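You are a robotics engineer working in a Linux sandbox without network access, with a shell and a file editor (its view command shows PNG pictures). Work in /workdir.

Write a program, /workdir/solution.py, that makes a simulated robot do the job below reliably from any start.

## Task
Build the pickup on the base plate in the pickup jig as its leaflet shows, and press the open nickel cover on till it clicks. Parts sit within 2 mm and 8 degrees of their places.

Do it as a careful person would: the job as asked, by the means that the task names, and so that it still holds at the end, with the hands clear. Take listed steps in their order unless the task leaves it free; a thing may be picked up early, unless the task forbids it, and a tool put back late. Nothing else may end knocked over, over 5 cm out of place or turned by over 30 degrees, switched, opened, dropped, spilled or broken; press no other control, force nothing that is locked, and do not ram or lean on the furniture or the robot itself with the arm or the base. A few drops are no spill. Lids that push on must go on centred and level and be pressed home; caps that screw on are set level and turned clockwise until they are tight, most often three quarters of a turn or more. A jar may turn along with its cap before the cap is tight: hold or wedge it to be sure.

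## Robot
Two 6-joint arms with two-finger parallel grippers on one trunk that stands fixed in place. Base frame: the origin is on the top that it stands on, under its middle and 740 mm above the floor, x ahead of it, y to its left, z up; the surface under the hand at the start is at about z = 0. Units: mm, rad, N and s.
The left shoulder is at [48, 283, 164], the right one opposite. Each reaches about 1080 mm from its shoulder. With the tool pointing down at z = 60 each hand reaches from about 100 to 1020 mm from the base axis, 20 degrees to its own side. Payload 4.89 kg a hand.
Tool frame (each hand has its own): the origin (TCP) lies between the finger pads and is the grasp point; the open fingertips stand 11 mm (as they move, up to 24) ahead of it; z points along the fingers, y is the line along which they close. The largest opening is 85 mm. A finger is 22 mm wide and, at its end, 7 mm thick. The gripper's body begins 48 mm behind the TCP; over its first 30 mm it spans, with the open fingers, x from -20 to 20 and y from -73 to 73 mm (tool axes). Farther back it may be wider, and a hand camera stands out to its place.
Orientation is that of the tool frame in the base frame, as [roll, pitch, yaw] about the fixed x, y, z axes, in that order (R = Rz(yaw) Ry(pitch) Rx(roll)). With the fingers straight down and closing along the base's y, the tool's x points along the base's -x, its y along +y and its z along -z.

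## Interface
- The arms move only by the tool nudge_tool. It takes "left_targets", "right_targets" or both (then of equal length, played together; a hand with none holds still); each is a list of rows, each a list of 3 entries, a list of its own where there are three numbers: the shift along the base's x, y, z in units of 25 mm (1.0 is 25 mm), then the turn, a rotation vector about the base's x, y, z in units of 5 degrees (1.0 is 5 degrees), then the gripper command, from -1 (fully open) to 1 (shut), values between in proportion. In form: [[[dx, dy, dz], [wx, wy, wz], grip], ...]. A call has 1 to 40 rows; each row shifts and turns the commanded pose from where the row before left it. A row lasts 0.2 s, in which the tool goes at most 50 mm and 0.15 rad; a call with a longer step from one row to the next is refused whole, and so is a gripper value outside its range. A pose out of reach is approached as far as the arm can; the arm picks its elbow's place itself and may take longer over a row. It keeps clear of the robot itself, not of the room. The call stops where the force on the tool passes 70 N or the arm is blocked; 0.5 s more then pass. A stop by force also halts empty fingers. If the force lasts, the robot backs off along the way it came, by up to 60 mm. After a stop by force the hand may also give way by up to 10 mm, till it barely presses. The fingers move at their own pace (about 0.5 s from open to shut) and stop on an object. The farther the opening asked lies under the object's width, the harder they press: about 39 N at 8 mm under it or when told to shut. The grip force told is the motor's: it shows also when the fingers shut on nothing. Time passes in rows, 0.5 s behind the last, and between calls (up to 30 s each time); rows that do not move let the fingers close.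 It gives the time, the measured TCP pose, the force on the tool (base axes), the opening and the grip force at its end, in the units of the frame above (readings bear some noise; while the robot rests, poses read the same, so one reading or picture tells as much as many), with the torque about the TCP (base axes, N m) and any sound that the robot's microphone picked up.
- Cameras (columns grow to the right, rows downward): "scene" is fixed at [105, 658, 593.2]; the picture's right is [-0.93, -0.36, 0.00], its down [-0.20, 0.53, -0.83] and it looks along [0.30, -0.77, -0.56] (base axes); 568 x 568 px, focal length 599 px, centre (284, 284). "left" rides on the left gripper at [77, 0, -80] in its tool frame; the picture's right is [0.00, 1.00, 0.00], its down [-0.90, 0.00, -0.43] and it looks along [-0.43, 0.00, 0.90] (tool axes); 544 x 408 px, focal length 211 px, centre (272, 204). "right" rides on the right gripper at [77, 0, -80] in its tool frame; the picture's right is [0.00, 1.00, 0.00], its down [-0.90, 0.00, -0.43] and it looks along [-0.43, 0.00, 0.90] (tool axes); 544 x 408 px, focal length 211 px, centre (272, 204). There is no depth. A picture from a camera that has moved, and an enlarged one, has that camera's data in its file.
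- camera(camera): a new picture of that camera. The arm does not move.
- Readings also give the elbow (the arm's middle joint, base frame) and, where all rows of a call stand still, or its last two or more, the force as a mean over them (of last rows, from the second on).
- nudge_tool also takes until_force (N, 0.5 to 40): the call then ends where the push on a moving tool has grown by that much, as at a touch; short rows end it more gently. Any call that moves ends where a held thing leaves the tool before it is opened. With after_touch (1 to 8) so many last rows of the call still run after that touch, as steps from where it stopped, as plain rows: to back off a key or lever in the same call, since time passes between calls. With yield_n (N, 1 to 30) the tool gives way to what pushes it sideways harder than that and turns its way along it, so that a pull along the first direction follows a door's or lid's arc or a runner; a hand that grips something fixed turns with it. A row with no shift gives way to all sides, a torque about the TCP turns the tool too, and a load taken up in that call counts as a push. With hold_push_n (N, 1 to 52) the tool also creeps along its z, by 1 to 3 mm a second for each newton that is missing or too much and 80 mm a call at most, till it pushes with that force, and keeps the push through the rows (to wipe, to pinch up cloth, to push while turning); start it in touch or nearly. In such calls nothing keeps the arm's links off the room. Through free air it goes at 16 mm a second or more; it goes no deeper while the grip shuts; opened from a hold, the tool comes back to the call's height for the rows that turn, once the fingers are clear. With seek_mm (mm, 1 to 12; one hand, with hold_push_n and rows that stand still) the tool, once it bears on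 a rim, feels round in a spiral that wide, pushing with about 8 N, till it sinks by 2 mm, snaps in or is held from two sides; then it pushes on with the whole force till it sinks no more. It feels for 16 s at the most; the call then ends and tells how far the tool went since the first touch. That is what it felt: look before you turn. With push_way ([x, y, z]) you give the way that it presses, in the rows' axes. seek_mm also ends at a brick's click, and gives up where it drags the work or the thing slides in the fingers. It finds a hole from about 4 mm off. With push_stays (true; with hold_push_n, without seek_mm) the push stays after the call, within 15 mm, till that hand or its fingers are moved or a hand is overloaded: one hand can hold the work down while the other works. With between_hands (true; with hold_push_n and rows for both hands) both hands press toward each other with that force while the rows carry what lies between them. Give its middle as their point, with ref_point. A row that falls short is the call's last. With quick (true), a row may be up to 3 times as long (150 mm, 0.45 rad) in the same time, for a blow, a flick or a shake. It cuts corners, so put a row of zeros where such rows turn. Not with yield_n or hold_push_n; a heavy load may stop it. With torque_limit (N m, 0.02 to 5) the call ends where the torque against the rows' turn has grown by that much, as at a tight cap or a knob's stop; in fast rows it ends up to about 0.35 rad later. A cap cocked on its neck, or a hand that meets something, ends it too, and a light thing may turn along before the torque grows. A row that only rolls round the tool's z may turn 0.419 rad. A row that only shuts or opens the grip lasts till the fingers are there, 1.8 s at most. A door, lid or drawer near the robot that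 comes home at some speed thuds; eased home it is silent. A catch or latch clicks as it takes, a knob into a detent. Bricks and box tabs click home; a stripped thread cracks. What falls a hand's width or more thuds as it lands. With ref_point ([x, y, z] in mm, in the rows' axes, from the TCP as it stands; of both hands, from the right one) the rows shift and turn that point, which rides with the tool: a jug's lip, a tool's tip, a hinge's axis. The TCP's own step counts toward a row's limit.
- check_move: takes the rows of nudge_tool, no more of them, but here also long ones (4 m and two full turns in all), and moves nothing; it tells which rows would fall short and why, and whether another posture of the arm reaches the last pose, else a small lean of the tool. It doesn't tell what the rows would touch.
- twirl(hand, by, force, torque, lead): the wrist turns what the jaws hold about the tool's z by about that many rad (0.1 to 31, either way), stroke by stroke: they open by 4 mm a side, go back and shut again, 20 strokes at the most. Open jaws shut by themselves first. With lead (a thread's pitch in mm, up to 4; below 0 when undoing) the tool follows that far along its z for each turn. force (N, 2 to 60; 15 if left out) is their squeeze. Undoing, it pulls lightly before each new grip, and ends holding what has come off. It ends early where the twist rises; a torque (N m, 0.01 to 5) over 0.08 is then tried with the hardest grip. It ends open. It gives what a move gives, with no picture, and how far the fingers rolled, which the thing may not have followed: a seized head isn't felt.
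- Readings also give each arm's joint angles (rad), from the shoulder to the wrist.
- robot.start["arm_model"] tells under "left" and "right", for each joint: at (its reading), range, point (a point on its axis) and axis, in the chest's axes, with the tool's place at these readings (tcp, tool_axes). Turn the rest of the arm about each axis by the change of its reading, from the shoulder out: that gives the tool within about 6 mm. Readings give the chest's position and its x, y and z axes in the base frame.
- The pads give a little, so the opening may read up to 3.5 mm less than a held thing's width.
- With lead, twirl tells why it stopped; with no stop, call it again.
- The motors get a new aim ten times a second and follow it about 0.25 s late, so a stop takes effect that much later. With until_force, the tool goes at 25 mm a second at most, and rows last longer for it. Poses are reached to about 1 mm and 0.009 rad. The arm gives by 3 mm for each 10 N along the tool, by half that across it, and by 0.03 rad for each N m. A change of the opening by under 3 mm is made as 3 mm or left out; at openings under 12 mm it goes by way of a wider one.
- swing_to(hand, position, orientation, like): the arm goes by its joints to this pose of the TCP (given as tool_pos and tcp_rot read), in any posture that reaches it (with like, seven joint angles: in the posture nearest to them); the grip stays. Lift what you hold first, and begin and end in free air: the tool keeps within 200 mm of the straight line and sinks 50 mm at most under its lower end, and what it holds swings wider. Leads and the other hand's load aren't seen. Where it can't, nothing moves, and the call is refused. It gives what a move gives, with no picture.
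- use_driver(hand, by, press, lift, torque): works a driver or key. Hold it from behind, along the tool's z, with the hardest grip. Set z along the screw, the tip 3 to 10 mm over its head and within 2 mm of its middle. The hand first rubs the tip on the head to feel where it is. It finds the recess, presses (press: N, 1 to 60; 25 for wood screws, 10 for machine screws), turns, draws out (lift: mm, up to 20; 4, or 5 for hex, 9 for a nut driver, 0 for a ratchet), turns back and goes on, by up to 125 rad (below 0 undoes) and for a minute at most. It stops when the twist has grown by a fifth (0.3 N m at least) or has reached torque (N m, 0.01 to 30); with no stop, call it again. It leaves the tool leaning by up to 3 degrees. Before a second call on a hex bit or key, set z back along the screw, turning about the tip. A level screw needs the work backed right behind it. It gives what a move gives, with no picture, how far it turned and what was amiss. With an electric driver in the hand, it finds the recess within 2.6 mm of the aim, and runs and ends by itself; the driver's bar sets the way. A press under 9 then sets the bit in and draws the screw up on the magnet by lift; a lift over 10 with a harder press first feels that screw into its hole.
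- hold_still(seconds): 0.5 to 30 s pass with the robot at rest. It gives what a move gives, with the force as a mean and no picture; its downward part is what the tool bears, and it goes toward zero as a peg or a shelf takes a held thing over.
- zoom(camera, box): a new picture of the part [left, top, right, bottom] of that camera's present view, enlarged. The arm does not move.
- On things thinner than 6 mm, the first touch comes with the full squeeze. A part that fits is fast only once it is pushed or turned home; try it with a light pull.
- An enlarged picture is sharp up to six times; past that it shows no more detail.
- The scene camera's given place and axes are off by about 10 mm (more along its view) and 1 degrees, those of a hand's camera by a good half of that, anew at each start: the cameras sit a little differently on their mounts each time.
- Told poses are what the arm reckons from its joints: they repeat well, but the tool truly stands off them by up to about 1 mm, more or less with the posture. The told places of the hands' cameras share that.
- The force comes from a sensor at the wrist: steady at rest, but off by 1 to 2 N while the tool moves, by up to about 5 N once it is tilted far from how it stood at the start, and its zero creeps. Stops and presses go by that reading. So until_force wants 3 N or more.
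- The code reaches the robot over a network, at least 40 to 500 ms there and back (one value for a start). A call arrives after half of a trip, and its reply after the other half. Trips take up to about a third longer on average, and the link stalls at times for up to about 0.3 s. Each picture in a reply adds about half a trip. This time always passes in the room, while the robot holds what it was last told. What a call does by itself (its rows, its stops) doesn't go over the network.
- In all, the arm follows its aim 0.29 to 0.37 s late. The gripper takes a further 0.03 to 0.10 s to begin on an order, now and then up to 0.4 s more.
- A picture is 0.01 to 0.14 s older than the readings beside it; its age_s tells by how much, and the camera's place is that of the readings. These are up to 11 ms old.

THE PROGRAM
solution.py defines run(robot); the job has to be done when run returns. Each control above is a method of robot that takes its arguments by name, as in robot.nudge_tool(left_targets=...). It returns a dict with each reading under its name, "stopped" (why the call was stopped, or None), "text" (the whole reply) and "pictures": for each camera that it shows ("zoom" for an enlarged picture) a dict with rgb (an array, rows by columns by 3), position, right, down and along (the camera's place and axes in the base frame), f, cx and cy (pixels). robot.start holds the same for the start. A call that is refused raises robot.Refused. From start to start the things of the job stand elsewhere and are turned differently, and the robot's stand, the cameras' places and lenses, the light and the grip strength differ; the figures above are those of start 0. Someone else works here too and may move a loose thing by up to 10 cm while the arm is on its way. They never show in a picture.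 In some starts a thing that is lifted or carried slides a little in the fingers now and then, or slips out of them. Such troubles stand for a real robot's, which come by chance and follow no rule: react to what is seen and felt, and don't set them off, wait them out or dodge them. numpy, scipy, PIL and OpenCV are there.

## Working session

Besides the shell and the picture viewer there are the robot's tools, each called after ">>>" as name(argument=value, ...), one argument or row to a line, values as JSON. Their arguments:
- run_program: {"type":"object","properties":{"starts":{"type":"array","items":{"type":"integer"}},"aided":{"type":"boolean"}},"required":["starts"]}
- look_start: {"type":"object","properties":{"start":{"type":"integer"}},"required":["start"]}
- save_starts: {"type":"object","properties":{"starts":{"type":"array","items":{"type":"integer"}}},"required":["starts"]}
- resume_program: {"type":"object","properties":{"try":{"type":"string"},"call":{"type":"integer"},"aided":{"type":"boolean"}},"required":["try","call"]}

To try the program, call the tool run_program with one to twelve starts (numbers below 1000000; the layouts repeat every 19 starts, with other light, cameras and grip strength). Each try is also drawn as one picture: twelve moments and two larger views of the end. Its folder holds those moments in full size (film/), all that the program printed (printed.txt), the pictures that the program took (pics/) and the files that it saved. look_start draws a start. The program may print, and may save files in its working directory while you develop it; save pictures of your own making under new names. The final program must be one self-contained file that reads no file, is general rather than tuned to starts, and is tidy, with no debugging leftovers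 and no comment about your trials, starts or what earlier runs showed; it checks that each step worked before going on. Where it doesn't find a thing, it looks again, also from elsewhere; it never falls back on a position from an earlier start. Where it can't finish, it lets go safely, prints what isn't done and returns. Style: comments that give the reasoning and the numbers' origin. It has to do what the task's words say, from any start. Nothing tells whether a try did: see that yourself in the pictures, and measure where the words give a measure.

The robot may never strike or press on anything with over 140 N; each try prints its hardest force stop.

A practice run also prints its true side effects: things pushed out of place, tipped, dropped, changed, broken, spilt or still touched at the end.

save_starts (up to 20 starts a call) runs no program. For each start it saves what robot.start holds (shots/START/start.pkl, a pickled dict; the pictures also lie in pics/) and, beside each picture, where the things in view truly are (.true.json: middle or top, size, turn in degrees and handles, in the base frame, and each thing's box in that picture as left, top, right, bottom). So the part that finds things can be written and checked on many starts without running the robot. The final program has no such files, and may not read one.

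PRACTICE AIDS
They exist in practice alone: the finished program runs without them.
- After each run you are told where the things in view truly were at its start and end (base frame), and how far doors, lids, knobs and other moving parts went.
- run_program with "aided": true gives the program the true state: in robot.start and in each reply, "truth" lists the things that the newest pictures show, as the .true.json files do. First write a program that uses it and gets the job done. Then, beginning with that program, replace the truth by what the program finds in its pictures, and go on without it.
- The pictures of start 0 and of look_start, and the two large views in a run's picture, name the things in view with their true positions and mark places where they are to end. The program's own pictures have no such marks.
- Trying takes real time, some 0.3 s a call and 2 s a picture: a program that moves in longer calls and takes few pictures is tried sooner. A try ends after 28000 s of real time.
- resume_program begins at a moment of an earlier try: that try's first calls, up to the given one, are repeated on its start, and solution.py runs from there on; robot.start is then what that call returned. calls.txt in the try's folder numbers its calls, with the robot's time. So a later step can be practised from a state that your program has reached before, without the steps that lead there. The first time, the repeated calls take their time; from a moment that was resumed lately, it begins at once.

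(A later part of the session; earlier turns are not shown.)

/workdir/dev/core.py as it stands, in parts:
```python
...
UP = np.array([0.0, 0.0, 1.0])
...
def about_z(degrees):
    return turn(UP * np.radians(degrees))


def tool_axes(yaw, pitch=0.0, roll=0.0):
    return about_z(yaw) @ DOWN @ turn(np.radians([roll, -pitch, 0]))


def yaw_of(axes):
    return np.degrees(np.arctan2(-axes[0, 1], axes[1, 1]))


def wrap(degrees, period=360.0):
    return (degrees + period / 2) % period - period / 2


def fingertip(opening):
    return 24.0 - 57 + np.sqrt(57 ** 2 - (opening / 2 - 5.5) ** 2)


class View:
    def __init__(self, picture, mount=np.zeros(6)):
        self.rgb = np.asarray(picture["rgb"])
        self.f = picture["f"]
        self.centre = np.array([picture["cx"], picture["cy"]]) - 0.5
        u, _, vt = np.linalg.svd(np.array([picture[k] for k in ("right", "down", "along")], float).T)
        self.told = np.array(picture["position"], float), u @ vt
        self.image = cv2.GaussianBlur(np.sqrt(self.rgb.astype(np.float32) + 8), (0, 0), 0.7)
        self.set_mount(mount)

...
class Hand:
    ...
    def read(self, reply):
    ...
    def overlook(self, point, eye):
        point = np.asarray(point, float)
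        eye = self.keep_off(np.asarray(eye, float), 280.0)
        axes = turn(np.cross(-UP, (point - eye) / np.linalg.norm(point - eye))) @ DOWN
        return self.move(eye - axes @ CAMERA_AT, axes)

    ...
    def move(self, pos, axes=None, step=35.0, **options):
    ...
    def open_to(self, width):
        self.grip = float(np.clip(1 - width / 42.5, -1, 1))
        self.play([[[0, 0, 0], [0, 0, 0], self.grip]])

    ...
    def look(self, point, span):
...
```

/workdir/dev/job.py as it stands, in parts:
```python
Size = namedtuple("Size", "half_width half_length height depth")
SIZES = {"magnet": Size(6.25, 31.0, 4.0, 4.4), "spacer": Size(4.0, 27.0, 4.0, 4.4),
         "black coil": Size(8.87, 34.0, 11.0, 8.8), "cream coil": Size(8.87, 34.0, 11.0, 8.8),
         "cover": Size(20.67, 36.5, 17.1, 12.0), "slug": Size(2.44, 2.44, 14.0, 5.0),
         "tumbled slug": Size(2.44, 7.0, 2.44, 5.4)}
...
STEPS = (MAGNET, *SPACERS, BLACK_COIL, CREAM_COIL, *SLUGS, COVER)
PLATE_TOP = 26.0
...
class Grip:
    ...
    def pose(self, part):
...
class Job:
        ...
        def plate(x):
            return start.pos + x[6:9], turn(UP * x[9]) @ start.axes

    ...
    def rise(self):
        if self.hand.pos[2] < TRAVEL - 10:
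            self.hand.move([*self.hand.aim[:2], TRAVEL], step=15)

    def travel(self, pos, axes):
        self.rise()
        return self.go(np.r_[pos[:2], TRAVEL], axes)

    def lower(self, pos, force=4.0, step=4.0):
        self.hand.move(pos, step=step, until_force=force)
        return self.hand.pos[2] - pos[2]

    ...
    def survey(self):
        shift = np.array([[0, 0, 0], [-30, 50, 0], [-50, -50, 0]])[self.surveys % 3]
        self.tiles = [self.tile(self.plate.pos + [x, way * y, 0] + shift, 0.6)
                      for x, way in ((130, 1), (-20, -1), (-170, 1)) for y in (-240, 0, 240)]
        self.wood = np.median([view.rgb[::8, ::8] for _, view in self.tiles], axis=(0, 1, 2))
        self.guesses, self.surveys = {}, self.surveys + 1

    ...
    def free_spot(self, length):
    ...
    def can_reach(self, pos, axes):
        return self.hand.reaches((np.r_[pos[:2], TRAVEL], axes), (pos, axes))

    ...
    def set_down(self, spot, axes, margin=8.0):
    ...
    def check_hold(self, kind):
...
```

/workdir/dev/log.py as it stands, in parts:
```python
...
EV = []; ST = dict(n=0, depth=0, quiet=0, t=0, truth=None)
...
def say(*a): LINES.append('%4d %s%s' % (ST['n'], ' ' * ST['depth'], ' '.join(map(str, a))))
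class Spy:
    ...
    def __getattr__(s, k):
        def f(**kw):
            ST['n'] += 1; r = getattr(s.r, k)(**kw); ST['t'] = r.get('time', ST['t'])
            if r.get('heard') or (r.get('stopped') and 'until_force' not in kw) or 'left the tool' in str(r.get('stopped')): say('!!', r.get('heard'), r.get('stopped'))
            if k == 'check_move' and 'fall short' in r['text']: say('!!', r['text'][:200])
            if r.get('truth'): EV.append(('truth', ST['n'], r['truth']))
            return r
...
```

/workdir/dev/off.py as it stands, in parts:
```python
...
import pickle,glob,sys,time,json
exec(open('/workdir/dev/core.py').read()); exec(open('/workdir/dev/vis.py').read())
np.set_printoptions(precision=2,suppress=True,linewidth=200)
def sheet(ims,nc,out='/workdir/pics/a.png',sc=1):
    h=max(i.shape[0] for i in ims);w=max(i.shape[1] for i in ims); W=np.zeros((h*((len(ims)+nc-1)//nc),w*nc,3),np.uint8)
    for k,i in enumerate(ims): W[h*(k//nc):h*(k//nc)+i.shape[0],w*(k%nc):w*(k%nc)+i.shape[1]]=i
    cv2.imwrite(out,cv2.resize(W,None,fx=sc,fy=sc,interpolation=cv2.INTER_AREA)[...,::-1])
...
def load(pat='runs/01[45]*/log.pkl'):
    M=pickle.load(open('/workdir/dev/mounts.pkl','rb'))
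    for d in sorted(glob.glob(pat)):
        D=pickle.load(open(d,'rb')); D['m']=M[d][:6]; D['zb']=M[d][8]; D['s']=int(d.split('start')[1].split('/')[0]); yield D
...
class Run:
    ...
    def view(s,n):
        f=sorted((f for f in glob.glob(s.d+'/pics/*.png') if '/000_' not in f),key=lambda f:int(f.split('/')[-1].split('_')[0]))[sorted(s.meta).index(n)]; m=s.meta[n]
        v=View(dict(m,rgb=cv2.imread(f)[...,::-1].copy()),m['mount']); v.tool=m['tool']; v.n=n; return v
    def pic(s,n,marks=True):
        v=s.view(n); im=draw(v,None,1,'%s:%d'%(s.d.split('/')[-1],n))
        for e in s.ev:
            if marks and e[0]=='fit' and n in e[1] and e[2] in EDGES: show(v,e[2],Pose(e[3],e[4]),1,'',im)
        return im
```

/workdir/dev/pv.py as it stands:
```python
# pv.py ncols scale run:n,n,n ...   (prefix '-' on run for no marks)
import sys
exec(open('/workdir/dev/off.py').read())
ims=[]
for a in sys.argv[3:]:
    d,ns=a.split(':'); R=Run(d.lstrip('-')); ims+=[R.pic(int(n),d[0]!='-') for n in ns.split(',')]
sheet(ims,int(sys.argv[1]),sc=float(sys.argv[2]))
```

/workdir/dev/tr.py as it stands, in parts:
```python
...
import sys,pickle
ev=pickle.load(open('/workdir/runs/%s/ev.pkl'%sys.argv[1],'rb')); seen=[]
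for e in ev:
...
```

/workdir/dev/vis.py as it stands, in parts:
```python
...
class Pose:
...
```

```bash
cd /workdir; cut -c1-210 runs/022_start1/log.txt | awk '$1<190' | sed 's/  */ /g' | grep -v "open_to \[\(2\|6\|5\)[0-9]\.\|> inspect\|> release"
```

```text
 5 find_jig [] -> P(331.00 499.20 26.00 y-0.0 t0.0 s0.83)
 36 calibrate [] -> True
 41 tie_to_fingers [] -> True d[1.30 -0.65 0.01] s0.79
 41 > attempt [magnet(0, 0)] t=61
 41 > survey [] t=61
 59 candidates [magnet [[[465.78 259.44 -0.03] V43] [[465.78 499.44 -0.03] V45] [[465.78 739.44 -0.03] V47] [[315.78 739.44 -0.03] V49] [[315.78 499.44 -0.03] V51] [[315.78 259.44 -0.03] V53] [[165.78 259.44 
 63 confirm [magnet P(329.78 646.44 17.97 y-8.0 t0.0 s0.84) [327.89 637.24 349.44]] -> [magnet P(329.10 646.64 17.97 y-6.1 t0.0 s0.78) V61] m0.95 P(329.25 646.37 19.37 y-6.1 t6.5 s0.87)
 63 > take [magnet P(329.10 646.64 17.97 y-6.1 t0.0 s0.78) V61 0.00] t=95
 63 grips [magnet P(329.10 646.64 17.97 y-6.1 t0.0 s0.78) V61 0.00] -> [G(90,0,0) G(0,0,0) G(180,0,0) G(0,-12,-7) G(0,12,7) G(180,12,7) G(180,-12,-7) G(0,-24,-7)]
 64 > grasp [G(90,0,0) P(329.10 646.64 17.97 y-6.1 t0.0 s0.78)] t=95
 68 match magnet d[0.30 2.10 0.00] s0.99 fit P(329.33 648.64 17.97 y-6.3 t0.0 s0.97)
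 69 lower [[329.33 648.64 50.97]] -> -0.07 at [329.10 649.40 50.90] F [0.60 0.10 0.30] w 20.4 q 0.1 
 70 match magnet d[0.00 -0.30 0.00] s0.99 fit P(329.49 648.66 17.97 y-6.3 t0.0 s0.98)
 72 lower [[329.49 648.66 37.57]] -> 0.33 at [329.20 649.40 37.90] F [0.90 0.00 1.10] w 20.4 q 0.0 
 73 open_to [10.00] -> None at [329.20 649.40 38.00] F [0.70 -0.10 1.40] w 12.4 q 5.8 
 74 open_to [6.90] -> None at [329.20 649.40 38.00] F [0.50 0.40 1.20] w 12.4 q 17.5 
 75 grasp -> True
 75 take -> True
 75 > put [magnet(0, 0)] t=112
 79 match magnet d[0.30 -0.30 0.00] s0.80 fit P(335.31 529.92 75.06 y0.7 t0.4 s0.67)
 79 check_hold [magnet] -> True
 81 match magnet d[0.00 0.00 0.00] s0.76 fit P(335.91 529.44 49.27 y0.6 t0.2 s0.74)
 81 check_hold [magnet] -> True
 82 match plate d[-0.60 1.80 0.00] s0.65 fit P(335.42 501.06 25.97 y0.4 t0.0 s0.73)
 85 line_up [magnet(0, 0)] -> None at [334.70 501.40 55.40] F [1.10 -0.20 0.70] w 12.4 q 17.3 
 86 lower [[334.89 501.39 47.50] 6 0.70] -> 2.70 at [334.50 501.40 50.20] F [0.70 -0.40 2.40] w 12.4 q 18.1 STOP
 86 press [magnet 50.00] -> True
 88 put -> True
 92 match plate d[-0.30 -1.80 0.00] s0.76 fit P(335.23 499.21 25.97 y0.5 t0.0 s0.88)
 92 inspect -> V92
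 92 match magnet d[-0.30 -0.30 0.00] s0.92 fit P(334.97 498.82 29.97 y0.7 t0.0 s0.71)
 92 seated [magnet(0, 0) V92] -> True
 92 > attempt [spacer(-12.6, 0)] t=133
 92 candidates [spacer [[[465.78 259.44 -0.03] V43] [[465.78 499.44 -0.03] V45] [[465.78 739.44 -0.03] V47] [[315.78 739.44 -0.03] V49] [[315.78 499.44 -0.03] V51] [[315.78 259.44 -0.03] V53] [[165.78 259.44 
 96 confirm [spacer P(362.78 649.44 17.97 y-0.0 t0.0 s0.95) [327.89 637.24 349.44]] -> [spacer P(362.63 649.10 17.97 y0.5 t0.0 s0.94) V94] m0.97 P(362.68 648.94 18.83 y0.4 t3.6 s0.88)
 96 > take [spacer P(362.63 649.10 17.97 y0.5 t0.0 s0.94) V94 -10.00] t=148
 96 grips [spacer P(362.63 649.10 17.97 y0.5 t0.0 s0.94) V94 -10.00] -> [G(0,0,-10) G(180,0,-10) G(0,0,-12) G(0,-12,-7) G(180,12,7) G(0,-24,-7) G(180,22,7) G(0,12,7)]
 97 > grasp [G(0,0,-10) P(362.63 649.10 17.97 y0.5 t0.0 s0.94)] t=148
 101 match spacer d[0.00 0.60 0.00] s1.00 fit P(362.67 649.64 17.97 y0.6 t0.0 s1.00)
 102 lower [[352.67 649.54 46.96]] -> 0.24 at [352.90 649.10 47.20] F [0.10 -0.70 0.70] w 62.8 q 0.1 
 103 match spacer d[0.00 -0.30 0.00] s0.99 fit P(362.83 649.46 17.97 y0.4 t0.0 s1.00)
 105 lower [[352.83 649.39 33.56]] -> -0.96 at [352.80 649.00 32.60] F [1.10 -0.10 0.90] w 62.8 q 0.0 
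 107 open_to [48.40] -> None at [352.80 649.00 32.60] F [1.00 0.00 1.10] w 54.0 q 18.0 
 108 grasp -> True
 108 take -> True
 108 > put [spacer(-12.6, 0)] t=163
 112 match spacer d[0.60 0.00 0.00] s0.82 fit P(352.67 499.90 80.35 y0.9 t0.2 s0.81)
 112 check_hold [spacer] -> True
 114 match spacer d[-0.60 0.30 0.00] s0.88 fit P(351.85 499.79 57.41 y0.3 t0.4 s0.84)
 114 check_hold [spacer] -> True
 115 match plate d[-0.30 0.30 0.00] s0.88 fit P(335.18 499.55 25.97 y0.4 t0.0 s0.87)
 120 line_up [spacer(-12.6, 0)] -> None at [312.30 498.90 57.70] F [1.00 -0.30 0.90] w 54.0 q 18.0 
 121 lower [[312.45 499.16 42.14] 6 0.70] -> 4.26 at [312.70 499.40 46.40] F [2.10 -0.20 2.50] w 54.0 q 18.2 STOP
 121 press [spacer 44.64] -> True
 123 put -> True
 127 match plate d[0.60 -0.90 0.00] s0.80 fit P(335.51 498.61 25.97 y0.4 t0.0 s0.87)
 127 inspect -> V127
 127 match spacer d[0.00 0.60 0.00] s0.96 fit P(322.99 499.12 29.97 y0.0 t0.0 s0.95)
 127 seated [spacer(-12.6, 0) V127] -> True
 127 > attempt [spacer(12.6, 0)] t=187
 131 confirm [spacer P(278.78 649.44 17.97 y-0.0 t0.0 s0.94) [327.89 637.24 349.44]] -> [spacer P(278.84 649.13 17.97 y0.5 t0.0 s0.67) V129] m0.96 P(278.87 648.80 19.91 y0.4 t3.6 s0.83)
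 131 > take [spacer P(278.84 649.13 17.97 y0.5 t0.0 s0.67) V129 10.00] t=192
 131 grips [spacer P(278.84 649.13 17.97 y0.5 t0.0 s0.67) V129 10.00] -> [G(0,0,10) G(180,0,10) G(0,0,12) G(0,12,7) G(180,-12,-7) G(0,22,7) G(90,0,0) G(0,-12,-7)]
 132 > grasp [G(0,0,10) P(278.84 649.13 17.97 y0.5 t0.0 s0.67)] t=192
 136 match spacer d[0.00 0.30 0.00] s1.00 fit P(278.82 649.39 17.97 y0.5 t0.0 s1.00)
 137 lower [[288.82 649.47 46.96]] -> 0.04 at [288.80 649.80 47.00] F [0.30 -0.30 0.40] w 63.2 q 0.1 
 138 match spacer d[0.30 0.00 0.00] s0.99 fit P(279.05 649.34 17.97 y0.4 t0.0 s1.00)
 140 lower [[289.05 649.41 33.56]] -> -0.46 at [288.80 649.80 33.10] F [0.50 -0.20 0.90] w 63.2 q 0.0 
 142 open_to [48.40] -> None at [288.80 649.80 33.10] F [0.50 -0.30 0.70] w 54.0 q 18.7 
 143 grasp -> True
 143 take -> True
 143 > put [spacer(12.6, 0)] t=208
 147 match spacer d[0.30 0.30 0.00] s0.86 fit P(378.45 499.87 79.99 y-0.5 t0.4 s0.93)
 147 check_hold [spacer] -> True
 149 match spacer d[-0.30 0.00 0.00] s0.92 fit P(377.74 499.33 56.64 y0.4 t0.6 s0.93)
 149 check_hold [spacer] -> True
 150 match plate d[-0.30 0.00 0.00] s0.69 fit P(335.53 498.52 25.97 y0.6 t0.0 s0.75)
 152 line_up [spacer(12.6, 0)] -> None at [357.80 499.00 58.00] F [0.70 -0.40 0.30] w 54.0 q 18.1 
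 153 lower [[357.69 498.88 42.55] 6 0.70] -> 3.25 at [358.00 499.00 45.80] F [1.00 0.40 1.90] w 54.0 q 19.0 STOP
 153 press [spacer 45.05] -> True
 155 put -> True
 159 match plate d[-0.30 0.00 0.00] s0.81 fit P(335.41 498.44 25.97 y0.4 t0.0 s0.90)
 159 inspect -> V159
 159 match spacer d[-0.30 0.30 0.00] s0.75 fit P(347.96 498.74 29.97 y0.7 t0.0 s0.62)
 159 seated [spacer(12.6, 0) V159] -> True
 159 > attempt [black coil(9, 0)] t=228
 159 candidates [black coil [[[465.78 259.44 -0.03] V43] [[465.78 499.44 -0.03] V45] [[465.78 739.44 -0.03] V47] [[315.78 739.44 -0.03] V49] [[315.78 499.44 -0.03] V51] [[315.78 259.44 -0.03] V53] [[165.78 259
 163 confirm [black coil P(296.78 741.44 10.97 y-20.0 t0.0 s0.87) [327.89 637.24 349.44]] -> None m0.97 P(297.05 741.10 11.76 y-18.2 t0.1 s0.83)
 167 confirm [black coil P(234.78 492.44 10.97 y-64.0 t0.0 s0.86) [315.00 527.08 351.10]] -> [black coil P(235.81 491.44 10.97 y-65.2 t0.0 s0.61) V165] m0.81 P(235.93 491.47 11.66 y-65.3 t0.5 s0.74)
 167 > take [black coil P(235.81 491.44 10.97 y-65.2 t0.0 s0.61) V165 0.00] t=248
 167 grips [black coil P(235.81 491.44 10.97 y-65.2 t0.0 s0.61) V165 0.00] -> [G(90,-24,-7) G(-90,22,7) G(90,-36,-7)]
 168 > grasp [G(90,-24,-7) P(235.81 491.44 10.97 y-65.2 t0.0 s0.61)] t=248
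 172 match black coil d[0.30 0.90 0.00] s0.95 fit P(236.10 492.38 10.97 y-65.2 t0.0 s0.96)
 173 lower [[239.44 493.92 46.30]] -> 0.70 at [238.90 493.80 47.00] F [0.30 1.30 0.60] w 27.2 q 0.0 
 174 match black coil d[0.30 0.00 0.00] s0.95 fit P(236.43 492.26 10.97 y-65.2 t0.0 s0.96)
 176 lower [[239.77 493.80 28.50]] -> -0.30 at [239.00 493.90 28.20] F [0.20 1.10 1.20] w 27.2 q 0.2 
 177 open_to [15.24] -> None at [239.00 493.90 28.20] F [0.60 1.50 1.10] w 17.2 q 5.5 
 178 open_to [12.14] -> None at [239.00 493.90 28.20] F [0.80 1.00 1.30] w 17.2 q 18.1 
 179 grasp -> True
 179 take -> False
 179 > park [] t=265
 179 free_spot [0] -> [[[425.41 368.44 -0.03] 13.09] [[425.41 358.44 -0.03] 11.47] [[425.41 348.44 -0.03] 9.85] [[435.41 348.44 -0.03] 9.57] [[425.41 338.44 -0.03] 8.23] [[445.41 348.44 -0.03] 9.32] [[435.41 
 180 > set_down [[425.41 368.44 -0.03] R(y13.1 t23.9)] t=265
 184 lower [[425.41 368.44 46.29]] -> 0.41 at [425.30 368.50 46.70] F [1.10 0.60 0.10] w 17.2 q 18.2 
 185 lower [[425.41 368.44 24.29] 3.00 0.80] -> 3.81 at [425.40 368.60 28.10] F [1.60 0.40 0.90] w 17.2 q 17.8 STOP
```

```bash
cd /workdir; cat > dev/lg.sh <<'E'
#!/bin/sh
# lg.sh run from to [grep -v pattern]
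awk -v a=$2 -v b=$3 '$1>=a && $1<=b' /workdir/runs/$1/log.txt | sed 's/  */ /g; s/candidates \[\([a-z ]*\) \[.*\] -> /cand \1 /; s/ \[[-0-9. ]*\]\] *\[P/ P/g; s/ t0\.0//g; s/-> None at/@/; s/\(\.[0-9]\)[0-9]\([] ]\)/\1\2/g' | grep -v "> inspect\|> release\|inspect ->\|grasp -> True\|take -> True\|> take\|put -> True\|check_hold.*True${4:+\\|$4}" | cut -c1-${W:-190}
E
chmod +x dev/lg.sh; dev/lg.sh 022_start1 185 215; python dev/pv.py 3 0.66 022_start1:165,172,174,191,193,195
```

```text
 185 lower [[425.4 368.4 24.2] 3.0 0.8] -> 3.8 at [425.4 368.6 28.1] F [1.6 0.4 0.9] w 17.2 q 17.8 STOP
 186 open_to [25.2] @ [425.4 368.6 28.1] F [1.4 0.4 0.6] w 25.6 q 0.0 
 191 match plate's free half d[0.0 0.0 0.0] s0.7 fit P(335.4 498.4 25.9 y-0.0 s0.84)
 191 match black coil d[1.8 2.4 0.0] s0.21
 191 seated [black coil(9, 0) V191] -> False
 191 > attempt [black coil(9, 0)] t=286
 193 cand black coil [[P(421.3 367.6 10.9 y-76.0 s0.89) [420.0 372.6 352.4]]]
 197 confirm [black coil P(421.3 367.6 10.9 y-76.0 s0.89) [420.0 372.6 352.4]] -> [black coil P(421.8 367.6 10.9 y-76.1 s0.71) V195] m0.9 P(421.8 367.6 12.0 y-76.0 t1.3 s0.97)
 197 grips [black coil P(421.8 367.6 10.9 y-76.1 s0.71) V195 0.0] -> [G(0,0,0) G(180,0,0) G(90,0,0) G(0,12,7) G(180,-12,-7) G(0,-12,-7) G(90,-12,-7) G(180,12,7)]
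 198 > grasp [G(0,0,0) P(421.8 367.6 10.9 y-76.1 s0.71)] t=294
 201 open_to [77.0] @ [421.4 367.3 95.1] F [0.9 -0.1 0.8] w 76.8 q 0.0 
 202 match black coil d[-0.9 -0.6 0.0] s0.9 fit P(420.9 367.1 10.9 y-76.0 s1.00)
 203 lower [[420.9 367.1 36.6]] -> -0.1 at [421.3 367.4 36.5] F [1.1 0.1 0.8] w 76.8 q 0.0 
 204 match black coil d[0.3 -0.3 0.0] s0.9 fit P(421.1 366.9 10.9 y-76.0 s1.00)
 206 lower [[421.1 366.9 18.8]] -> 0.0 at [421.6 367.2 18.9] F [0.8 -0.8 0.7] w 76.8 q 0.0 
 207 open_to [65.5] @ [421.6 367.2 18.9] F [0.4 -1.0 0.9] w 67.6 q 4.1 
 208 open_to [62.4] @ [421.6 367.2 19.0] F [0.3 -1.2 1.2] w 67.6 q 14.9 
 209 > put [black coil(9, 0)] t=312
 210 !! None stopped in row 6 (left hand): the held thing left the tool; the commanded pose is now the measured one
 210 X put Lost('the part slipped out of the fingers')
 211 open_to [70.8] @ [421.1 367.1 95.2] F [0.9 -0.6 0.1] w 70.8 q 0.0 
 215 match plate's free half d[-0.3 0.0 0.0] s0.7 fit P(335.5 498.3 25.9 y0.4 s0.76)
 215 match black coil d[1.8 -2.7 0.0] s0.22
 215 seated [black coil(9, 0) V215] -> False
 215 > attempt [black coil(9, 0)] t=320
```

View /workdir/pics/a.png

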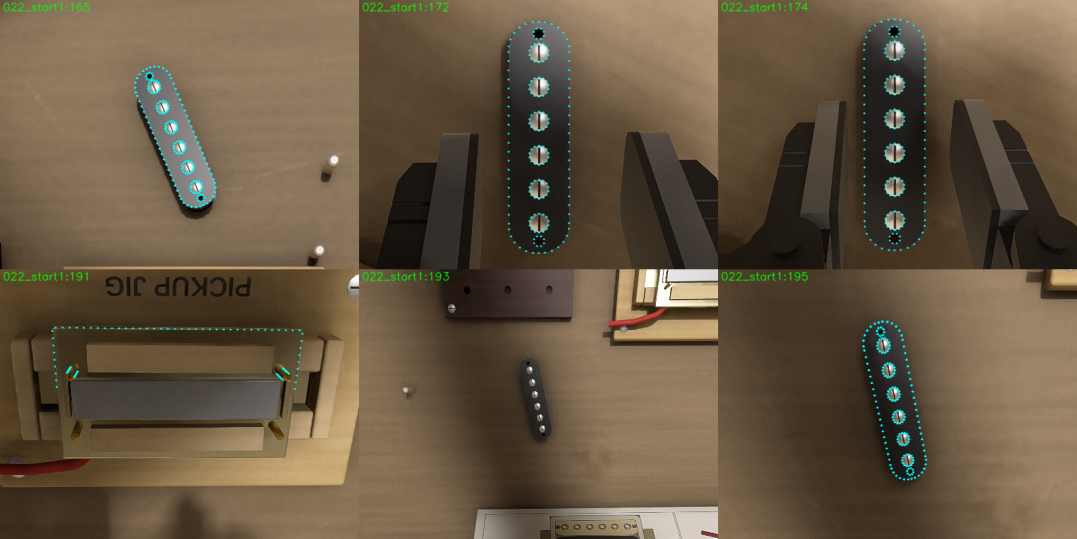

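```bash
cd /workdir
cat > /tmp/exp.py <<'E'

def run(robot):
    h = Hand(robot, "left"); h.grip = 1 - 62.4 / 42.5
    h.open_to(55)
    print(h.width, h.squeeze)
    for k in range(8):
        h.move(h.aim + UP * 10, step=5)
        print(h.pos[2], h.width, h.squeeze, h.stopped)
E
cat dev/core.py dev/vis.py /tmp/exp.py > solution.py; sed -n 206,212p runs/022_start1/calls.txt | cut -c1-150
```

```text
206 309.2 s nudge_tool
207 310.4 s nudge_tool
208 311.3 s nudge_tool
209 312.9 s nudge_tool
210 314.5 s nudge_tool
211 315.7 s nudge_tool
212 317.6 s nudge_tool
```

>>> resume_program(
  try="022_start1",
  call=208,
)

```text
start 1: the program crashed; ended at 311 s after 0 calls; force stops 0; side effects: hb screw coil is still touched; picture: runs/023_start1/film.png
truly, at the start (base frame, mm): bar magnet middle [329.0, 648.0, 16.0], turned -97.0 degrees; maple spacer middle [278.0, 650.0, 16.0], turned -90.0 degrees; maple spacer middle [362.0, 650.0, 16.0], turned -90.0 degrees; cream slug coil middle [296.0, 742.0, 6.0], turned -109.0 degrees; black screw coil middle [236.0, 492.0, 6.0], turned 24.0 degrees; open nickel cover middle [401.0, 746.0, 9.0], turned -169.0 degrees; brass thumb screw middle [320.0, 53.0, 62.0], turned -90.0 degrees; cover plate middle [320.0, -20.0, 66.0], turned -90.0 degrees; resonator leaflet middle [629.0, -100.0, 133.0], turned -90.0 degrees; tuner nut middle [250.0, 918.0, 3.0], turned -90.0 degrees; tuner nut middle [250.0, 968.0, 3.0], turned -90.0 degrees; tuner nut middle [250.0, 868.0, 3.0], turned -90.0 degrees; brass thumb screw middle [320.0, -93.0, 62.0], turned -90.0 degrees; ukulele tuner middle [319.0, 918.0, 21.0], turned -90.0 degrees; ukulele tuner middle [319.0, 968.0, 21.0], turned -90.0 degrees;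 ukulele tuner middle [319.0, 868.0, 21.0], turned -90.0 degrees
truly, at the end (base frame, mm): bar magnet middle [335.0, 499.0, 28.0], turned -90.0 degrees; maple spacer middle [347.0, 500.0, 28.0], turned -90.0 degrees; maple spacer middle [322.0, 500.0, 28.0], turned -90.0 degrees; cream slug coil middle [296.0, 742.0, 6.0], turned -109.0 degrees; black screw coil middle [422.0, 368.0, 6.0], turned 14.0 degrees; open nickel cover middle [401.0, 746.0, 9.0], turned -169.0 degrees; pickup base plate middle [340.0, 486.0, 24.0], turned -90.0 degrees; cracked bridge middle [355.0, 150.0, 8.0], turned -90.0 degrees; pickup leaflet middle [621.0, 516.0, 133.0], turned -89.0 degrees; brass thumb screw middle [320.0, 53.0, 62.0], turned -90.0 degrees; new bridge middle [320.0, -20.0, 58.0], turned -90.0 degrees; cover plate middle [320.0, -20.0, 66.0], turned -90.0 degrees
Traceback (most recent call last):
  File "solution.py", line 360, in run
    h = Hand(robot, "left"); h.grip = 1 - 62.4 / 42.5
  File "solution.py", line 78, in __init__
    self.lens = robot.start["pictures"][side]
                ~~~~~~~~~~~~~~~~~~~~~~~^^^^^^
KeyError: 'left'
```

```bash
cd /workdir; cat > dev/res.py <<'E'
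# res.py run call experiment.py [todo_index] : builds solution.py that restores the job's state and runs exp(job)
import sys,pickle,subprocess
import numpy as np
run,call,exp=sys.argv[1],int(sys.argv[2]),sys.argv[3]
ev=pickle.load(open('/workdir/runs/%s/ev.pkl'%run,'rb'))
S=[e for e in ev if e[0]=='state' and e[1]<=call]
if S: st=S[-1][2]
else:
    m=[e for e in ev if e[0]=='view' and e[1]<=call][-1][2]; p=[e for e in ev if e[0]=='fit' and e[2].startswith('plate')][-1]
    st=dict(side='left',mount=list(m['mount']),plate=(list(p[3]),p[4].tolist()),coil=None,held=None,todo=list(range(3,12)),wood=[140,110,80],grip=-1,last=None,lens=211.0)
if len(sys.argv)>4: st['todo']=list(range(int(sys.argv[4]),12))
head='''
STATE=%r
def _restore(s, robot):
    st=STATE; h=Hand.__new__(Hand); h.robot,h.side=robot,st['side']; h.base=np.array([60.,420 if h.side=='left' else -420])
    h.lens=dict(rgb=np.zeros((408,544,3)),f=st['lens']); h.mount=np.array(st['mount']); h.grip=st['grip']; h.loaded=False
    h.read(robot.hold_still(seconds=0.5)); h.aim,h.aim_axes=h.pos,h.axes
    P=lambda p: p and Pose(p[0],np.array(p[1]))
    s.hands=[h]; s.hand=h; s.plate,s.coil,s.held=P(st['plate']),P(st['coil']),P(st['held']); h.loaded=bool(s.held)
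    s.last_seen=st['last'] and np.array(st['last']); s.to_do=[STEPS[i] for i in st['todo']]; s.clicked=False
    s.tiles,s.guesses,s.surveys,s.insertions=[],{},0,Counter(); s.bench=s.plate.pos[2]-PLATE_TOP; s.wood=np.array(st['wood']); ST['job']=s
Job.__init__=_restore; Job.set_up=lambda s: None; _build=Job.build
'''%(eval(repr(st).replace('np.float64','float').replace('np.float32','float')),)
src=''.join(open('/workdir/dev/'+f).read() for f in ('core.py','vis.py','job.py','log.py'))+head+open(exp).read()+'\nJob.build=exp\n'
open('/workdir/solution.py','w').write(src); compile(src,'s','exec')
E
python - <<'E'
s=open('/workdir/dev/log.py').read()
s=s.replace("""            ST['n'] += 1; r =""","""            j = ST.get('job')
            if j and j.hand and hasattr(j, 'wood'):
                P = lambda p: p and (p.pos.tolist(), p.axes.tolist())
                EV.append(('state', ST['n'], dict(side=j.hand.side, mount=j.hand.mount.tolist(), plate=P(j.plate), coil=P(j.coil), held=P(j.held), todo=[STEPS.index(t) for t in j.to_do],
                           wood=j.wood.tolist(), grip=j.hand.grip, last=None if j.last_seen is None else j.last_seen.tolist(), lens=j.hand.lens['f'])))
            ST['n'] += 1; r =""")
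open('/workdir/dev/log.py','w').write(s)
E
cat > /tmp/exp.py <<'E'
def exp(j):
    h = j.hand
    h.open_to(55)
    for k in range(8):
        h.move(h.aim + UP * 10, step=5)
        print(h.pos[2], h.width, h.squeeze, bool(h.stopped))
E
python dev/res.py 022_start1 208 /tmp/exp.py
```

```text
(no output)
```

>>> resume_program(
  try="022_start1",
  call=208,
)

```text
start 1: the program ran to its end; ended at 326 s after 10 calls; force stops 0; side effects: hb screw coil is still touched; picture: runs/024_start1/film.png
truly, at the start (base frame, mm): bar magnet middle [329.0, 648.0, 16.0], turned -97.0 degrees; maple spacer middle [278.0, 650.0, 16.0], turned -90.0 degrees; maple spacer middle [362.0, 650.0, 16.0], turned -90.0 degrees; cream slug coil middle [296.0, 742.0, 6.0], turned -109.0 degrees; black screw coil middle [236.0, 492.0, 6.0], turned 24.0 degrees; open nickel cover middle [401.0, 746.0, 9.0], turned -169.0 degrees; brass thumb screw middle [320.0, 53.0, 62.0], turned -90.0 degrees; cover plate middle [320.0, -20.0, 66.0], turned -90.0 degrees; resonator leaflet middle [629.0, -100.0, 133.0], turned -90.0 degrees; tuner nut middle [250.0, 918.0, 3.0], turned -90.0 degrees; tuner nut middle [250.0, 968.0, 3.0], turned -90.0 degrees; tuner nut middle [250.0, 868.0, 3.0], turned -90.0 degrees; brass thumb screw middle [320.0, -93.0, 62.0], turned -90.0 degrees; ukulele tuner middle [319.0, 918.0, 21.0], turned -90.0 degrees; ukulele tuner middle [319.0, 968.0, 21.0], turned -90.0 degrees; ukulele tuner middle [319.0, 868.0, 21.0], turned -90.0 degrees
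truly, at the end (base frame, mm): bar magnet middle [335.0, 499.0, 28.0], turned -90.0 degrees; maple spacer middle [347.0, 500.0, 28.0], turned -90.0 degrees; maple spacer middle [322.0, 500.0, 28.0], turned -90.0 degrees; cream slug coil middle [296.0, 742.0, 6.0], turned -109.0 degrees; black screw coil middle [421.0, 368.0, 83.0], turned 13.0 degrees; pole slug middle [413.0, 249.0, 7.0], turned -95.0 degrees; open nickel cover middle [401.0, 746.0, 9.0], turned -169.0 degrees; pickup base plate middle [340.0, 486.0, 24.0], turned -90.0 degrees; pickup leaflet middle [621.0, 516.0, 133.0], turned -89.0 degrees; cracked bridge middle [355.0, 150.0, 8.0], turned -90.0 degrees; brass thumb screw middle [320.0, 53.0, 62.0], turned -90.0 degrees; cover plate middle [320.0, -20.0, 66.0], turned -90.0 degrees; new bridge middle [320.0, -20.0, 58.0], turned -90.0 degrees
28.8 67.6 31.7 False
39.5 67.6 31.6 False
49.2 67.6 32.2 False
58.9 67.6 31.9 False
68.7 67.6 31.6 False
79.1 67.6 31.9 False
88.7 67.6 31.7 False
98.3 67.6 31.3 False
 calls 10 t 325.8 retries 0
```

```bash
cd /workdir; cat > /tmp/exp.py <<'E'
def exp(j):
    h = j.hand
    h.open_to(55)
    h.move(h.aim + UP * 8, step=3)
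    j.rise()
    print(h.pos[2], h.width, h.squeeze, h.stopped)
    if not h.stopped:
        for k, w in enumerate((62.4, 64, 62.4)):
            j.lower(np.r_[h.aim[:2], 30]); j.lower(np.r_[h.aim[:2], 17], 3, 1)
            h.open_to(77); h.open_to(w)
            h.move(h.aim + UP * 8, step=3); j.rise()
            print(h.pos[2], h.width, h.squeeze, h.stopped)
            if h.stopped: break
E
python dev/res.py 022_start1 208 /tmp/exp.py
```

```text
(no output)
```

>>> resume_program(
  try="022_start1",
  call=208,
)

```text
start 1: the program ran to its end; ended at 357 s after 22 calls; force stops 0; side effects: hb screw coil is still touched; picture: runs/025_start1/film.png
truly, at the start (base frame, mm): bar magnet middle [329.0, 648.0, 16.0], turned -97.0 degrees; maple spacer middle [278.0, 650.0, 16.0], turned -90.0 degrees; maple spacer middle [362.0, 650.0, 16.0], turned -90.0 degrees; cream slug coil middle [296.0, 742.0, 6.0], turned -109.0 degrees; black screw coil middle [236.0, 492.0, 6.0], turned 24.0 degrees; open nickel cover middle [401.0, 746.0, 9.0], turned -169.0 degrees; brass thumb screw middle [320.0, 53.0, 62.0], turned -90.0 degrees; cover plate middle [320.0, -20.0, 66.0], turned -90.0 degrees; resonator leaflet middle [629.0, -100.0, 133.0], turned -90.0 degrees; tuner nut middle [250.0, 918.0, 3.0], turned -90.0 degrees; tuner nut middle [250.0, 968.0, 3.0], turned -90.0 degrees; tuner nut middle [250.0, 868.0, 3.0], turned -90.0 degrees; brass thumb screw middle [320.0, -93.0, 62.0], turned -90.0 degrees; ukulele tuner middle [319.0, 918.0, 21.0], turned -90.0 degrees; ukulele tuner middle [319.0, 968.0, 21.0], turned -90.0 degrees; ukulele tuner middle [319.0, 868.0, 21.0], turned -90.0 degrees
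truly, at the end (base frame, mm): bar magnet middle [335.0, 499.0, 28.0], turned -90.0 degrees; maple spacer middle [347.0, 500.0, 28.0], turned -90.0 degrees; maple spacer middle [322.0, 500.0, 28.0], turned -90.0 degrees; cream slug coil middle [296.0, 742.0, 6.0], turned -109.0 degrees; black screw coil middle [421.0, 369.0, 79.0], turned 14.0 degrees; pole slug middle [413.0, 249.0, 7.0], turned -95.0 degrees; open nickel cover middle [401.0, 746.0, 9.0], turned -169.0 degrees; pickup base plate middle [340.0, 486.0, 24.0], turned -90.0 degrees; pickup leaflet middle [621.0, 516.0, 133.0], turned -89.0 degrees; cracked bridge middle [355.0, 150.0, 8.0], turned -90.0 degrees; brass thumb screw middle [320.0, 53.0, 62.0], turned -90.0 degrees; cover plate middle [320.0, -20.0, 66.0], turned -90.0 degrees; new bridge middle [320.0, -20.0, 58.0], turned -90.0 degrees
95.7 67.6 31.7 None
95.0 67.6 15.8 None
95.2 67.6 10.6 None
95.7 67.6 16.0 None
 calls 22 t 356.6 retries 0
```

```bash
cd /workdir
cat > /tmp/exp.py <<'E'
def exp(j):
    h = j.hand
    SIZES["x"] = Size(5.5, 34.0, 17.7, 17.7)
    part = Pose([432, 369, 17.7], about_z(78))
    def pics(p):
        for s in (0, [0, 100, 0]): j.overlook(p, np.r_[p[:2], 200] + s, 110)
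    def roll(part, yaw, kind):
        pos, axes = Grip(kind, wrap(yaw - yaw_of(part.axes)), -70, -14.0).pose(part)
        say('reach', j.can_reach(pos, axes))
        j.travel(pos, axes); h.open_to(80); h.look(part.pos, 130)
        j.lower(pos + UP * 20); j.lower(pos - UP * 2, 3, 1); h.move(h.aim + UP * 1.5); h.open_to(58); h.move(h.aim + UP * 8, step=3)
        j.set_down(part.pos * [1, 1, 0], tool_axes(yaw, 20))
    pics(part.pos)
    g = Grip("x", 0, 0, 0); pos, axes = g.pose(part); pos = pos + UP * 4
    j.travel(pos, axes); h.open_to(80); j.lower(pos); h.open_to(58); h.move(h.aim + UP * 8, step=3)
    j.survey = lambda: None
    spot, yaw = np.array([440., 340, 0]), -60
    j.set_down(spot, tool_axes(yaw))
    for k in range(3):
        roll(Pose(spot + UP * 17.7, about_z(yaw)), yaw, "x")
        pics(spot + UP * 10)
E
python dev/res.py 022_start1 215 /tmp/exp.py
```

```text
(no output)
```

>>> resume_program(
  try="022_start1",
  call=215,
)

```text
start 1: the program ran to its end; ended at 482 s after 85 calls; force stops 0; side effects: none; picture: runs/026_start1/film.png
truly, at the start (base frame, mm): bar magnet middle [329.0, 648.0, 16.0], turned -97.0 degrees; maple spacer middle [278.0, 650.0, 16.0], turned -90.0 degrees; maple spacer middle [362.0, 650.0, 16.0], turned -90.0 degrees; cream slug coil middle [296.0, 742.0, 6.0], turned -109.0 degrees; black screw coil middle [236.0, 492.0, 6.0], turned 24.0 degrees; open nickel cover middle [401.0, 746.0, 9.0], turned -169.0 degrees; brass thumb screw middle [320.0, 53.0, 62.0], turned -90.0 degrees; cover plate middle [320.0, -20.0, 66.0], turned -90.0 degrees; resonator leaflet middle [629.0, -100.0, 133.0], turned -90.0 degrees; tuner nut middle [250.0, 918.0, 3.0], turned -90.0 degrees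; tuner nut middle [250.0, 968.0, 3.0], turned -90.0 degrees; tuner nut middle [250.0, 868.0, 3.0], turned -90.0 degrees; brass thumb screw middle [320.0, -93.0, 62.0], turned -90.0 degrees; ukulele tuner middle [319.0, 918.0, 21.0], turned -90.0 degrees; ukulele tuner middle [319.0, 968.0, 21.0], turned -90.0 degrees; ukulele tuner middle [319.0, 868.0, 21.0], turned -90.0 degrees
truly, at the end (base frame, mm): bar magnet middle [335.0, 499.0, 28.0], turned -90.0 degrees; maple spacer middle [347.0, 500.0, 28.0], turned -90.0 degrees; maple spacer middle [322.0, 500.0, 28.0], turned -90.0 degrees; cream slug coil middle [296.0, 742.0, 6.0], turned -109.0 degrees; black screw coil middle [450.0, 328.0, 6.0], turned -154.0 degrees; pole slug middle [413.0, 249.0, 7.0], turned -95.0 degrees; open nickel cover middle [401.0, 746.0, 9.0], turned -169.0 degrees; pickup leaflet middle [621.0, 516.0, 133.0], turned -89.0 degrees; pickup base plate middle [340.0, 486.0, 24.0], turned -90.0 degrees; brass thumb screw middle [320.0, 53.0, 62.0], turned -90.0 degrees
 calls 85 t 482.1 retries 0
```

```bash
cd /workdir; dev/lg.sh 026_start1 0 99 | grep "reach\|!!\|STOP\|q [1-9]" | cut -c1-150; python - <<'E'
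exec(open('/workdir/dev/off.py').read())
R=Run('026_start1'); print(sorted(R.meta)); sheet([R.pic(n) for n in sorted(R.meta)],4,sc=0.6)
E
```

```text
 10 open_to [58] @ [432.3 368.9 21.8] F [1.4 -0.3 1.4] w 67.6 q 27.3 
 15 lower [[440.0 340.0 36.4]] -> 0.2 at [439.4 340.2 36.7] F [1.0 -0.6 -0.3] w 67.6 q 28.2 
 16 lower [[440.0 340.0 14.4] 3.0 0.8] -> 7.2 at [439.0 340.1 21.7] F [0.2 -0.8 1.0] w 67.6 q 27.2 STOP
 19 reach True
 26 lower [[444.4 332.3 14.0] 3 1] -> 7.3 at [444.6 332.4 21.4] F [0.3 -2.2 -1.7] w 80.4 q 0.0 STOP
 28 open_to [58] @ [444.8 332.6 23.6] F [0.5 -2.2 -0.7] w 67.6 q 26.3 
 33 lower [[440.0 340.0 39.2]] -> -0.5 at [439.6 339.1 38.7] F [1.0 -0.2 1.5] w 67.6 q 26.4 
 34 lower [[440.0 340.0 17.2] 3.0 0.8] -> 2.4 at [440.0 339.7 19.7] F [1.5 -0.9 2.3] w 67.6 q 26.1 STOP
 42 reach True
 48 lower [[444.4 332.3 14.0] 3 1] -> 6.5 at [444.5 332.5 20.6] F [1.2 -1.8 -1.3] w 80.8 q 0.0 STOP
 56 lower [[440.0 340.0 19.3] 3.0 0.8] -> 8.7 at [439.8 339.8 28.1] F [0.9 0.2 2.0] w 58.8 q 0.3 STOP
 64 reach True
 70 lower [[444.4 332.3 14.0] 3 1] -> 6.8 at [443.9 332.3 20.9] F [1.5 -2.4 -2.4] w 80.8 q 0.0 STOP
 78 lower [[440.0 340.0 19.6] 3.0 0.8] -> 8.9 at [440.3 340.8 28.6] F [0.2 0.0 2.3] w 57.6 q 0.0 STOP
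[3, 5, 24, 39, 41, 46, 61, 63, 68, 83, 85]
```

View /workdir/pics/a.png

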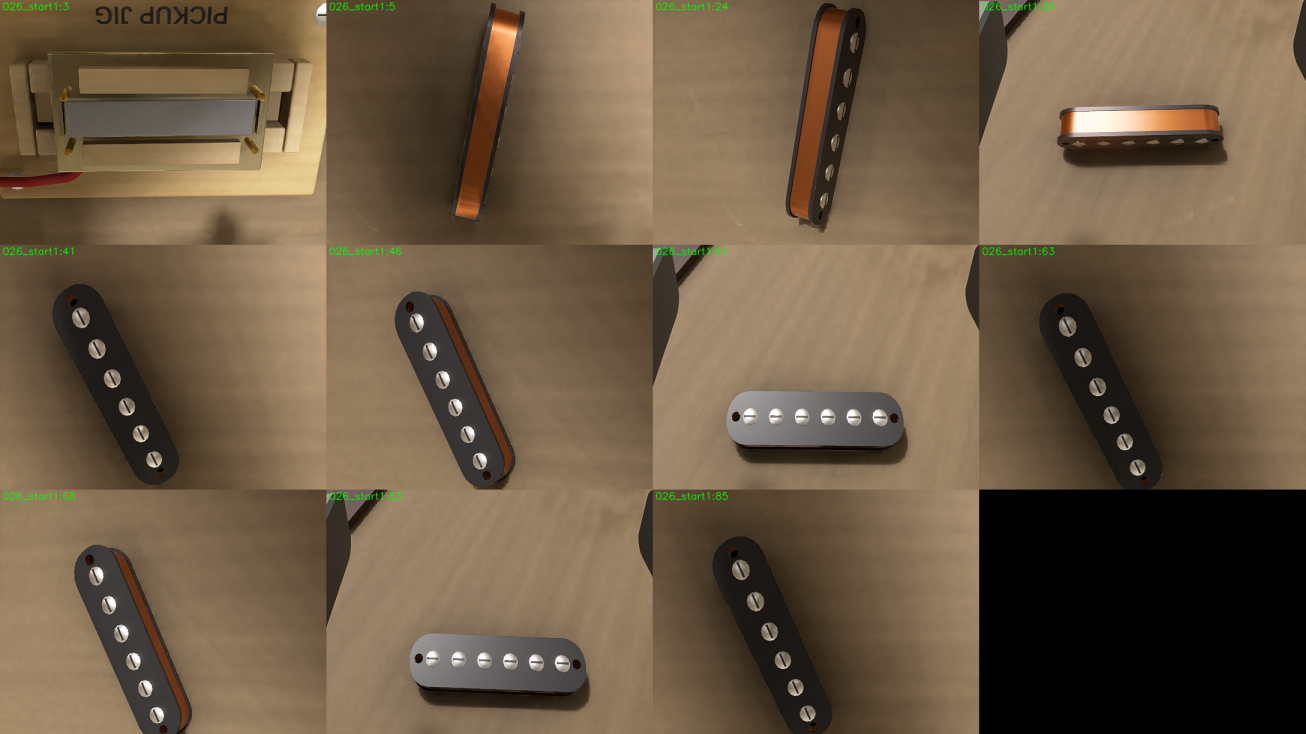

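```bash
cd /workdir; ls runs/026_start1/film runs/026_start1/pics | head -40 | tr '\n' ' '; sed -n '24,28p;46,49p;68,71p' runs/026_start1/calls.txt | tr '\n' ';'; grep -n "^ *2[3-9] " runs/026_start1/log.txt | cut -c1-160
```

```text
runs/026_start1/film: 00_310s.png 01_330s.png 02_330s.png 03_349s.png 04_371s.png 05_392s.png 06_392s.png 07_414s.png 08_436s.png 09_460s.png 10_460s.png 11_482s.png  runs/026_start1/pics: 251_zoom.json 251_zoom.png 254_zoom.json 254_zoom.png 256_zoom.json 256_zoom.png 277_zoom.json 277_zoom.png 294_zoom.json 294_zoom.png 296_zoom.json 296_zoom.png 301_zoom.json 301_zoom.png 318_zoom.json 318_zoom.png 320_zoom.json 320_zoom.png 325_zoom.json 325_zoom.png 341_zoom.json 341_zoom.png 343_zoom.json 343_zoom.png 24 34.3 s zoom;25 35.0 s check_move;26 37.1 s nudge_tool;27 37.2 s zoom;28 37.9 s check_move;46 69.3 s nudge_tool;47 69.4 s zoom;48 71.0 s nudge_tool;49 71.1 s zoom;68 101.3 s zoom;69 104.8 s nudge_tool;70 104.9 s zoom;71 106.3 s nudge_tool;10:  23 open_to [80] -> None at [444.50 332.60 95.30] F [0.70 -1.50 -2.70] w 80.4 q 0.1 
11:  25 lower [[444.44 332.31 36.03]] -> 0.37 at [444.10 332.90 36.40] F [0.50 -2.00 -2.10] w 80.4 q 0.0 
12:  26 lower [[444.44 332.31 14.03] 3 1] -> 7.37 at [444.60 332.40 21.40] F [0.30 -2.20 -1.70] w 80.4 q 0.0 STOP
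13:  28 open_to [58] -> None at [444.80 332.60 23.60] F [0.50 -2.20 -0.70] w 67.6 q 26.3 
14:  29 > set_down [[440.00 340.00 0.00] R(y-60.0 t20.0)] t=375
```

View /workdir/runs/026_start1/film.png

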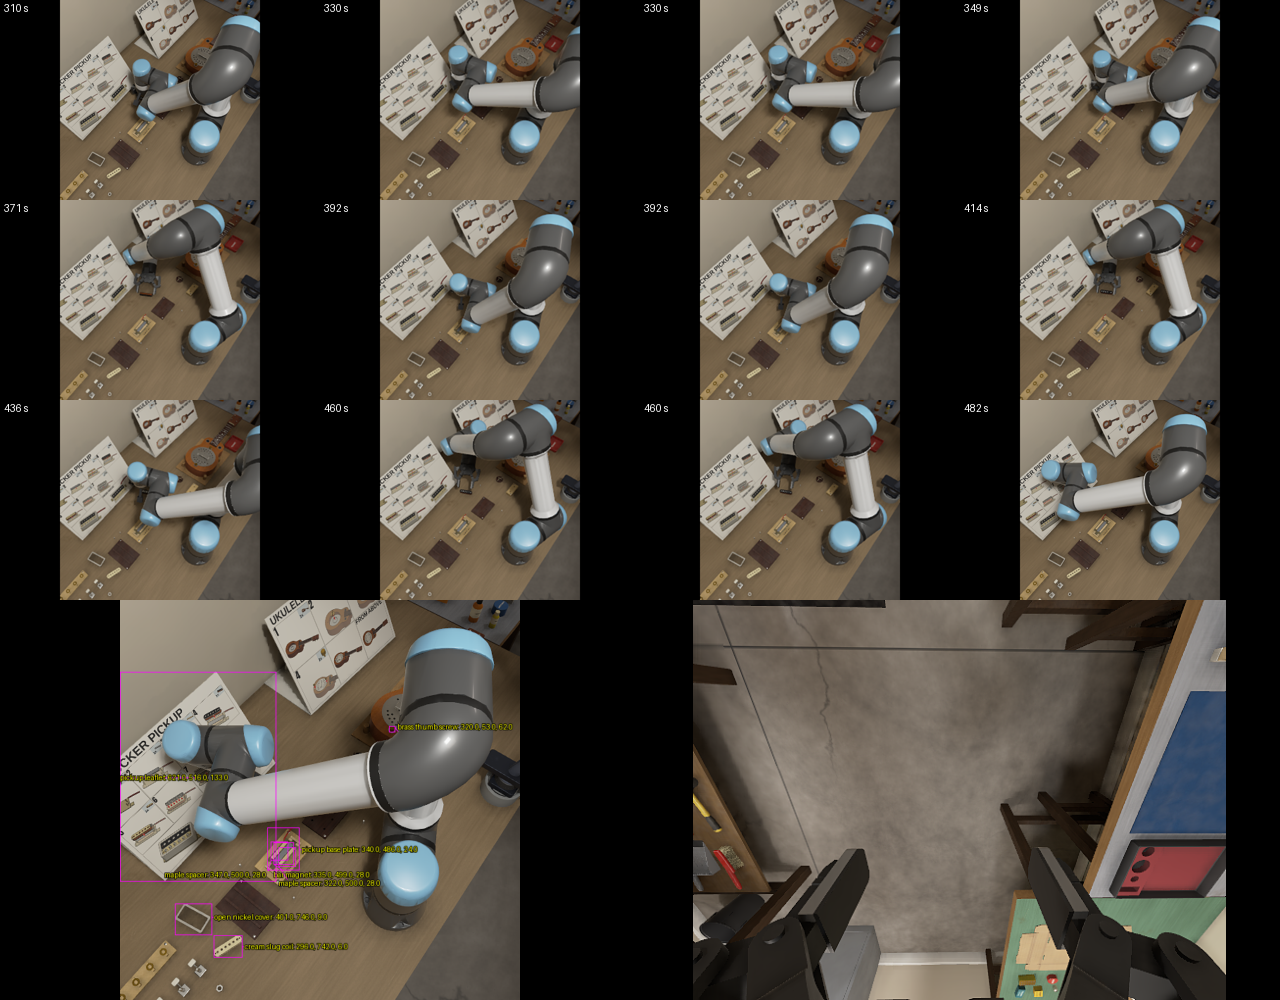

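```bash
cd /workdir; python - <<'E'
s=open('/workdir/dev/off.py').read()
s=s.replace("key=lambda f:int(f.split('/')[-1].split('_')[0]))[sorted(s.meta).index(n)]","key=lambda f:int(f.split('/')[-1].split('_')[0]))[sorted(s.meta).index(n)-len(s.meta)]")
open('/workdir/dev/off.py','w').write(s)
E
cat > /tmp/exp.py <<'E'
def exp(j):
    h = j.hand
    j.survey()
    for spot, yaw in j.free_spot(170)[:40]:
        if j.can_reach(spot + UP * 18, tool_axes(yaw, -70)): break
    print(spot, yaw)
    for w in (14, 80):
        for p in (-70, -66, -60, -50, 20):
            axes = tool_axes(yaw, p); h.open_to(w)
            low = max(-(axes @ [e, 0, fingertip(h.width)])[2] for e in (-11, 11))
            j.travel(spot, axes); j.lower(spot + UP * (low + 16)); d = j.lower(spot + UP * (low - 3), 4, 0.8) - 3
            print(w, p, '%.1f' % d, end='; ')
    j.rise()
E
python dev/res.py 022_start1 215 /tmp/exp.py
```

```text
(no output)
```

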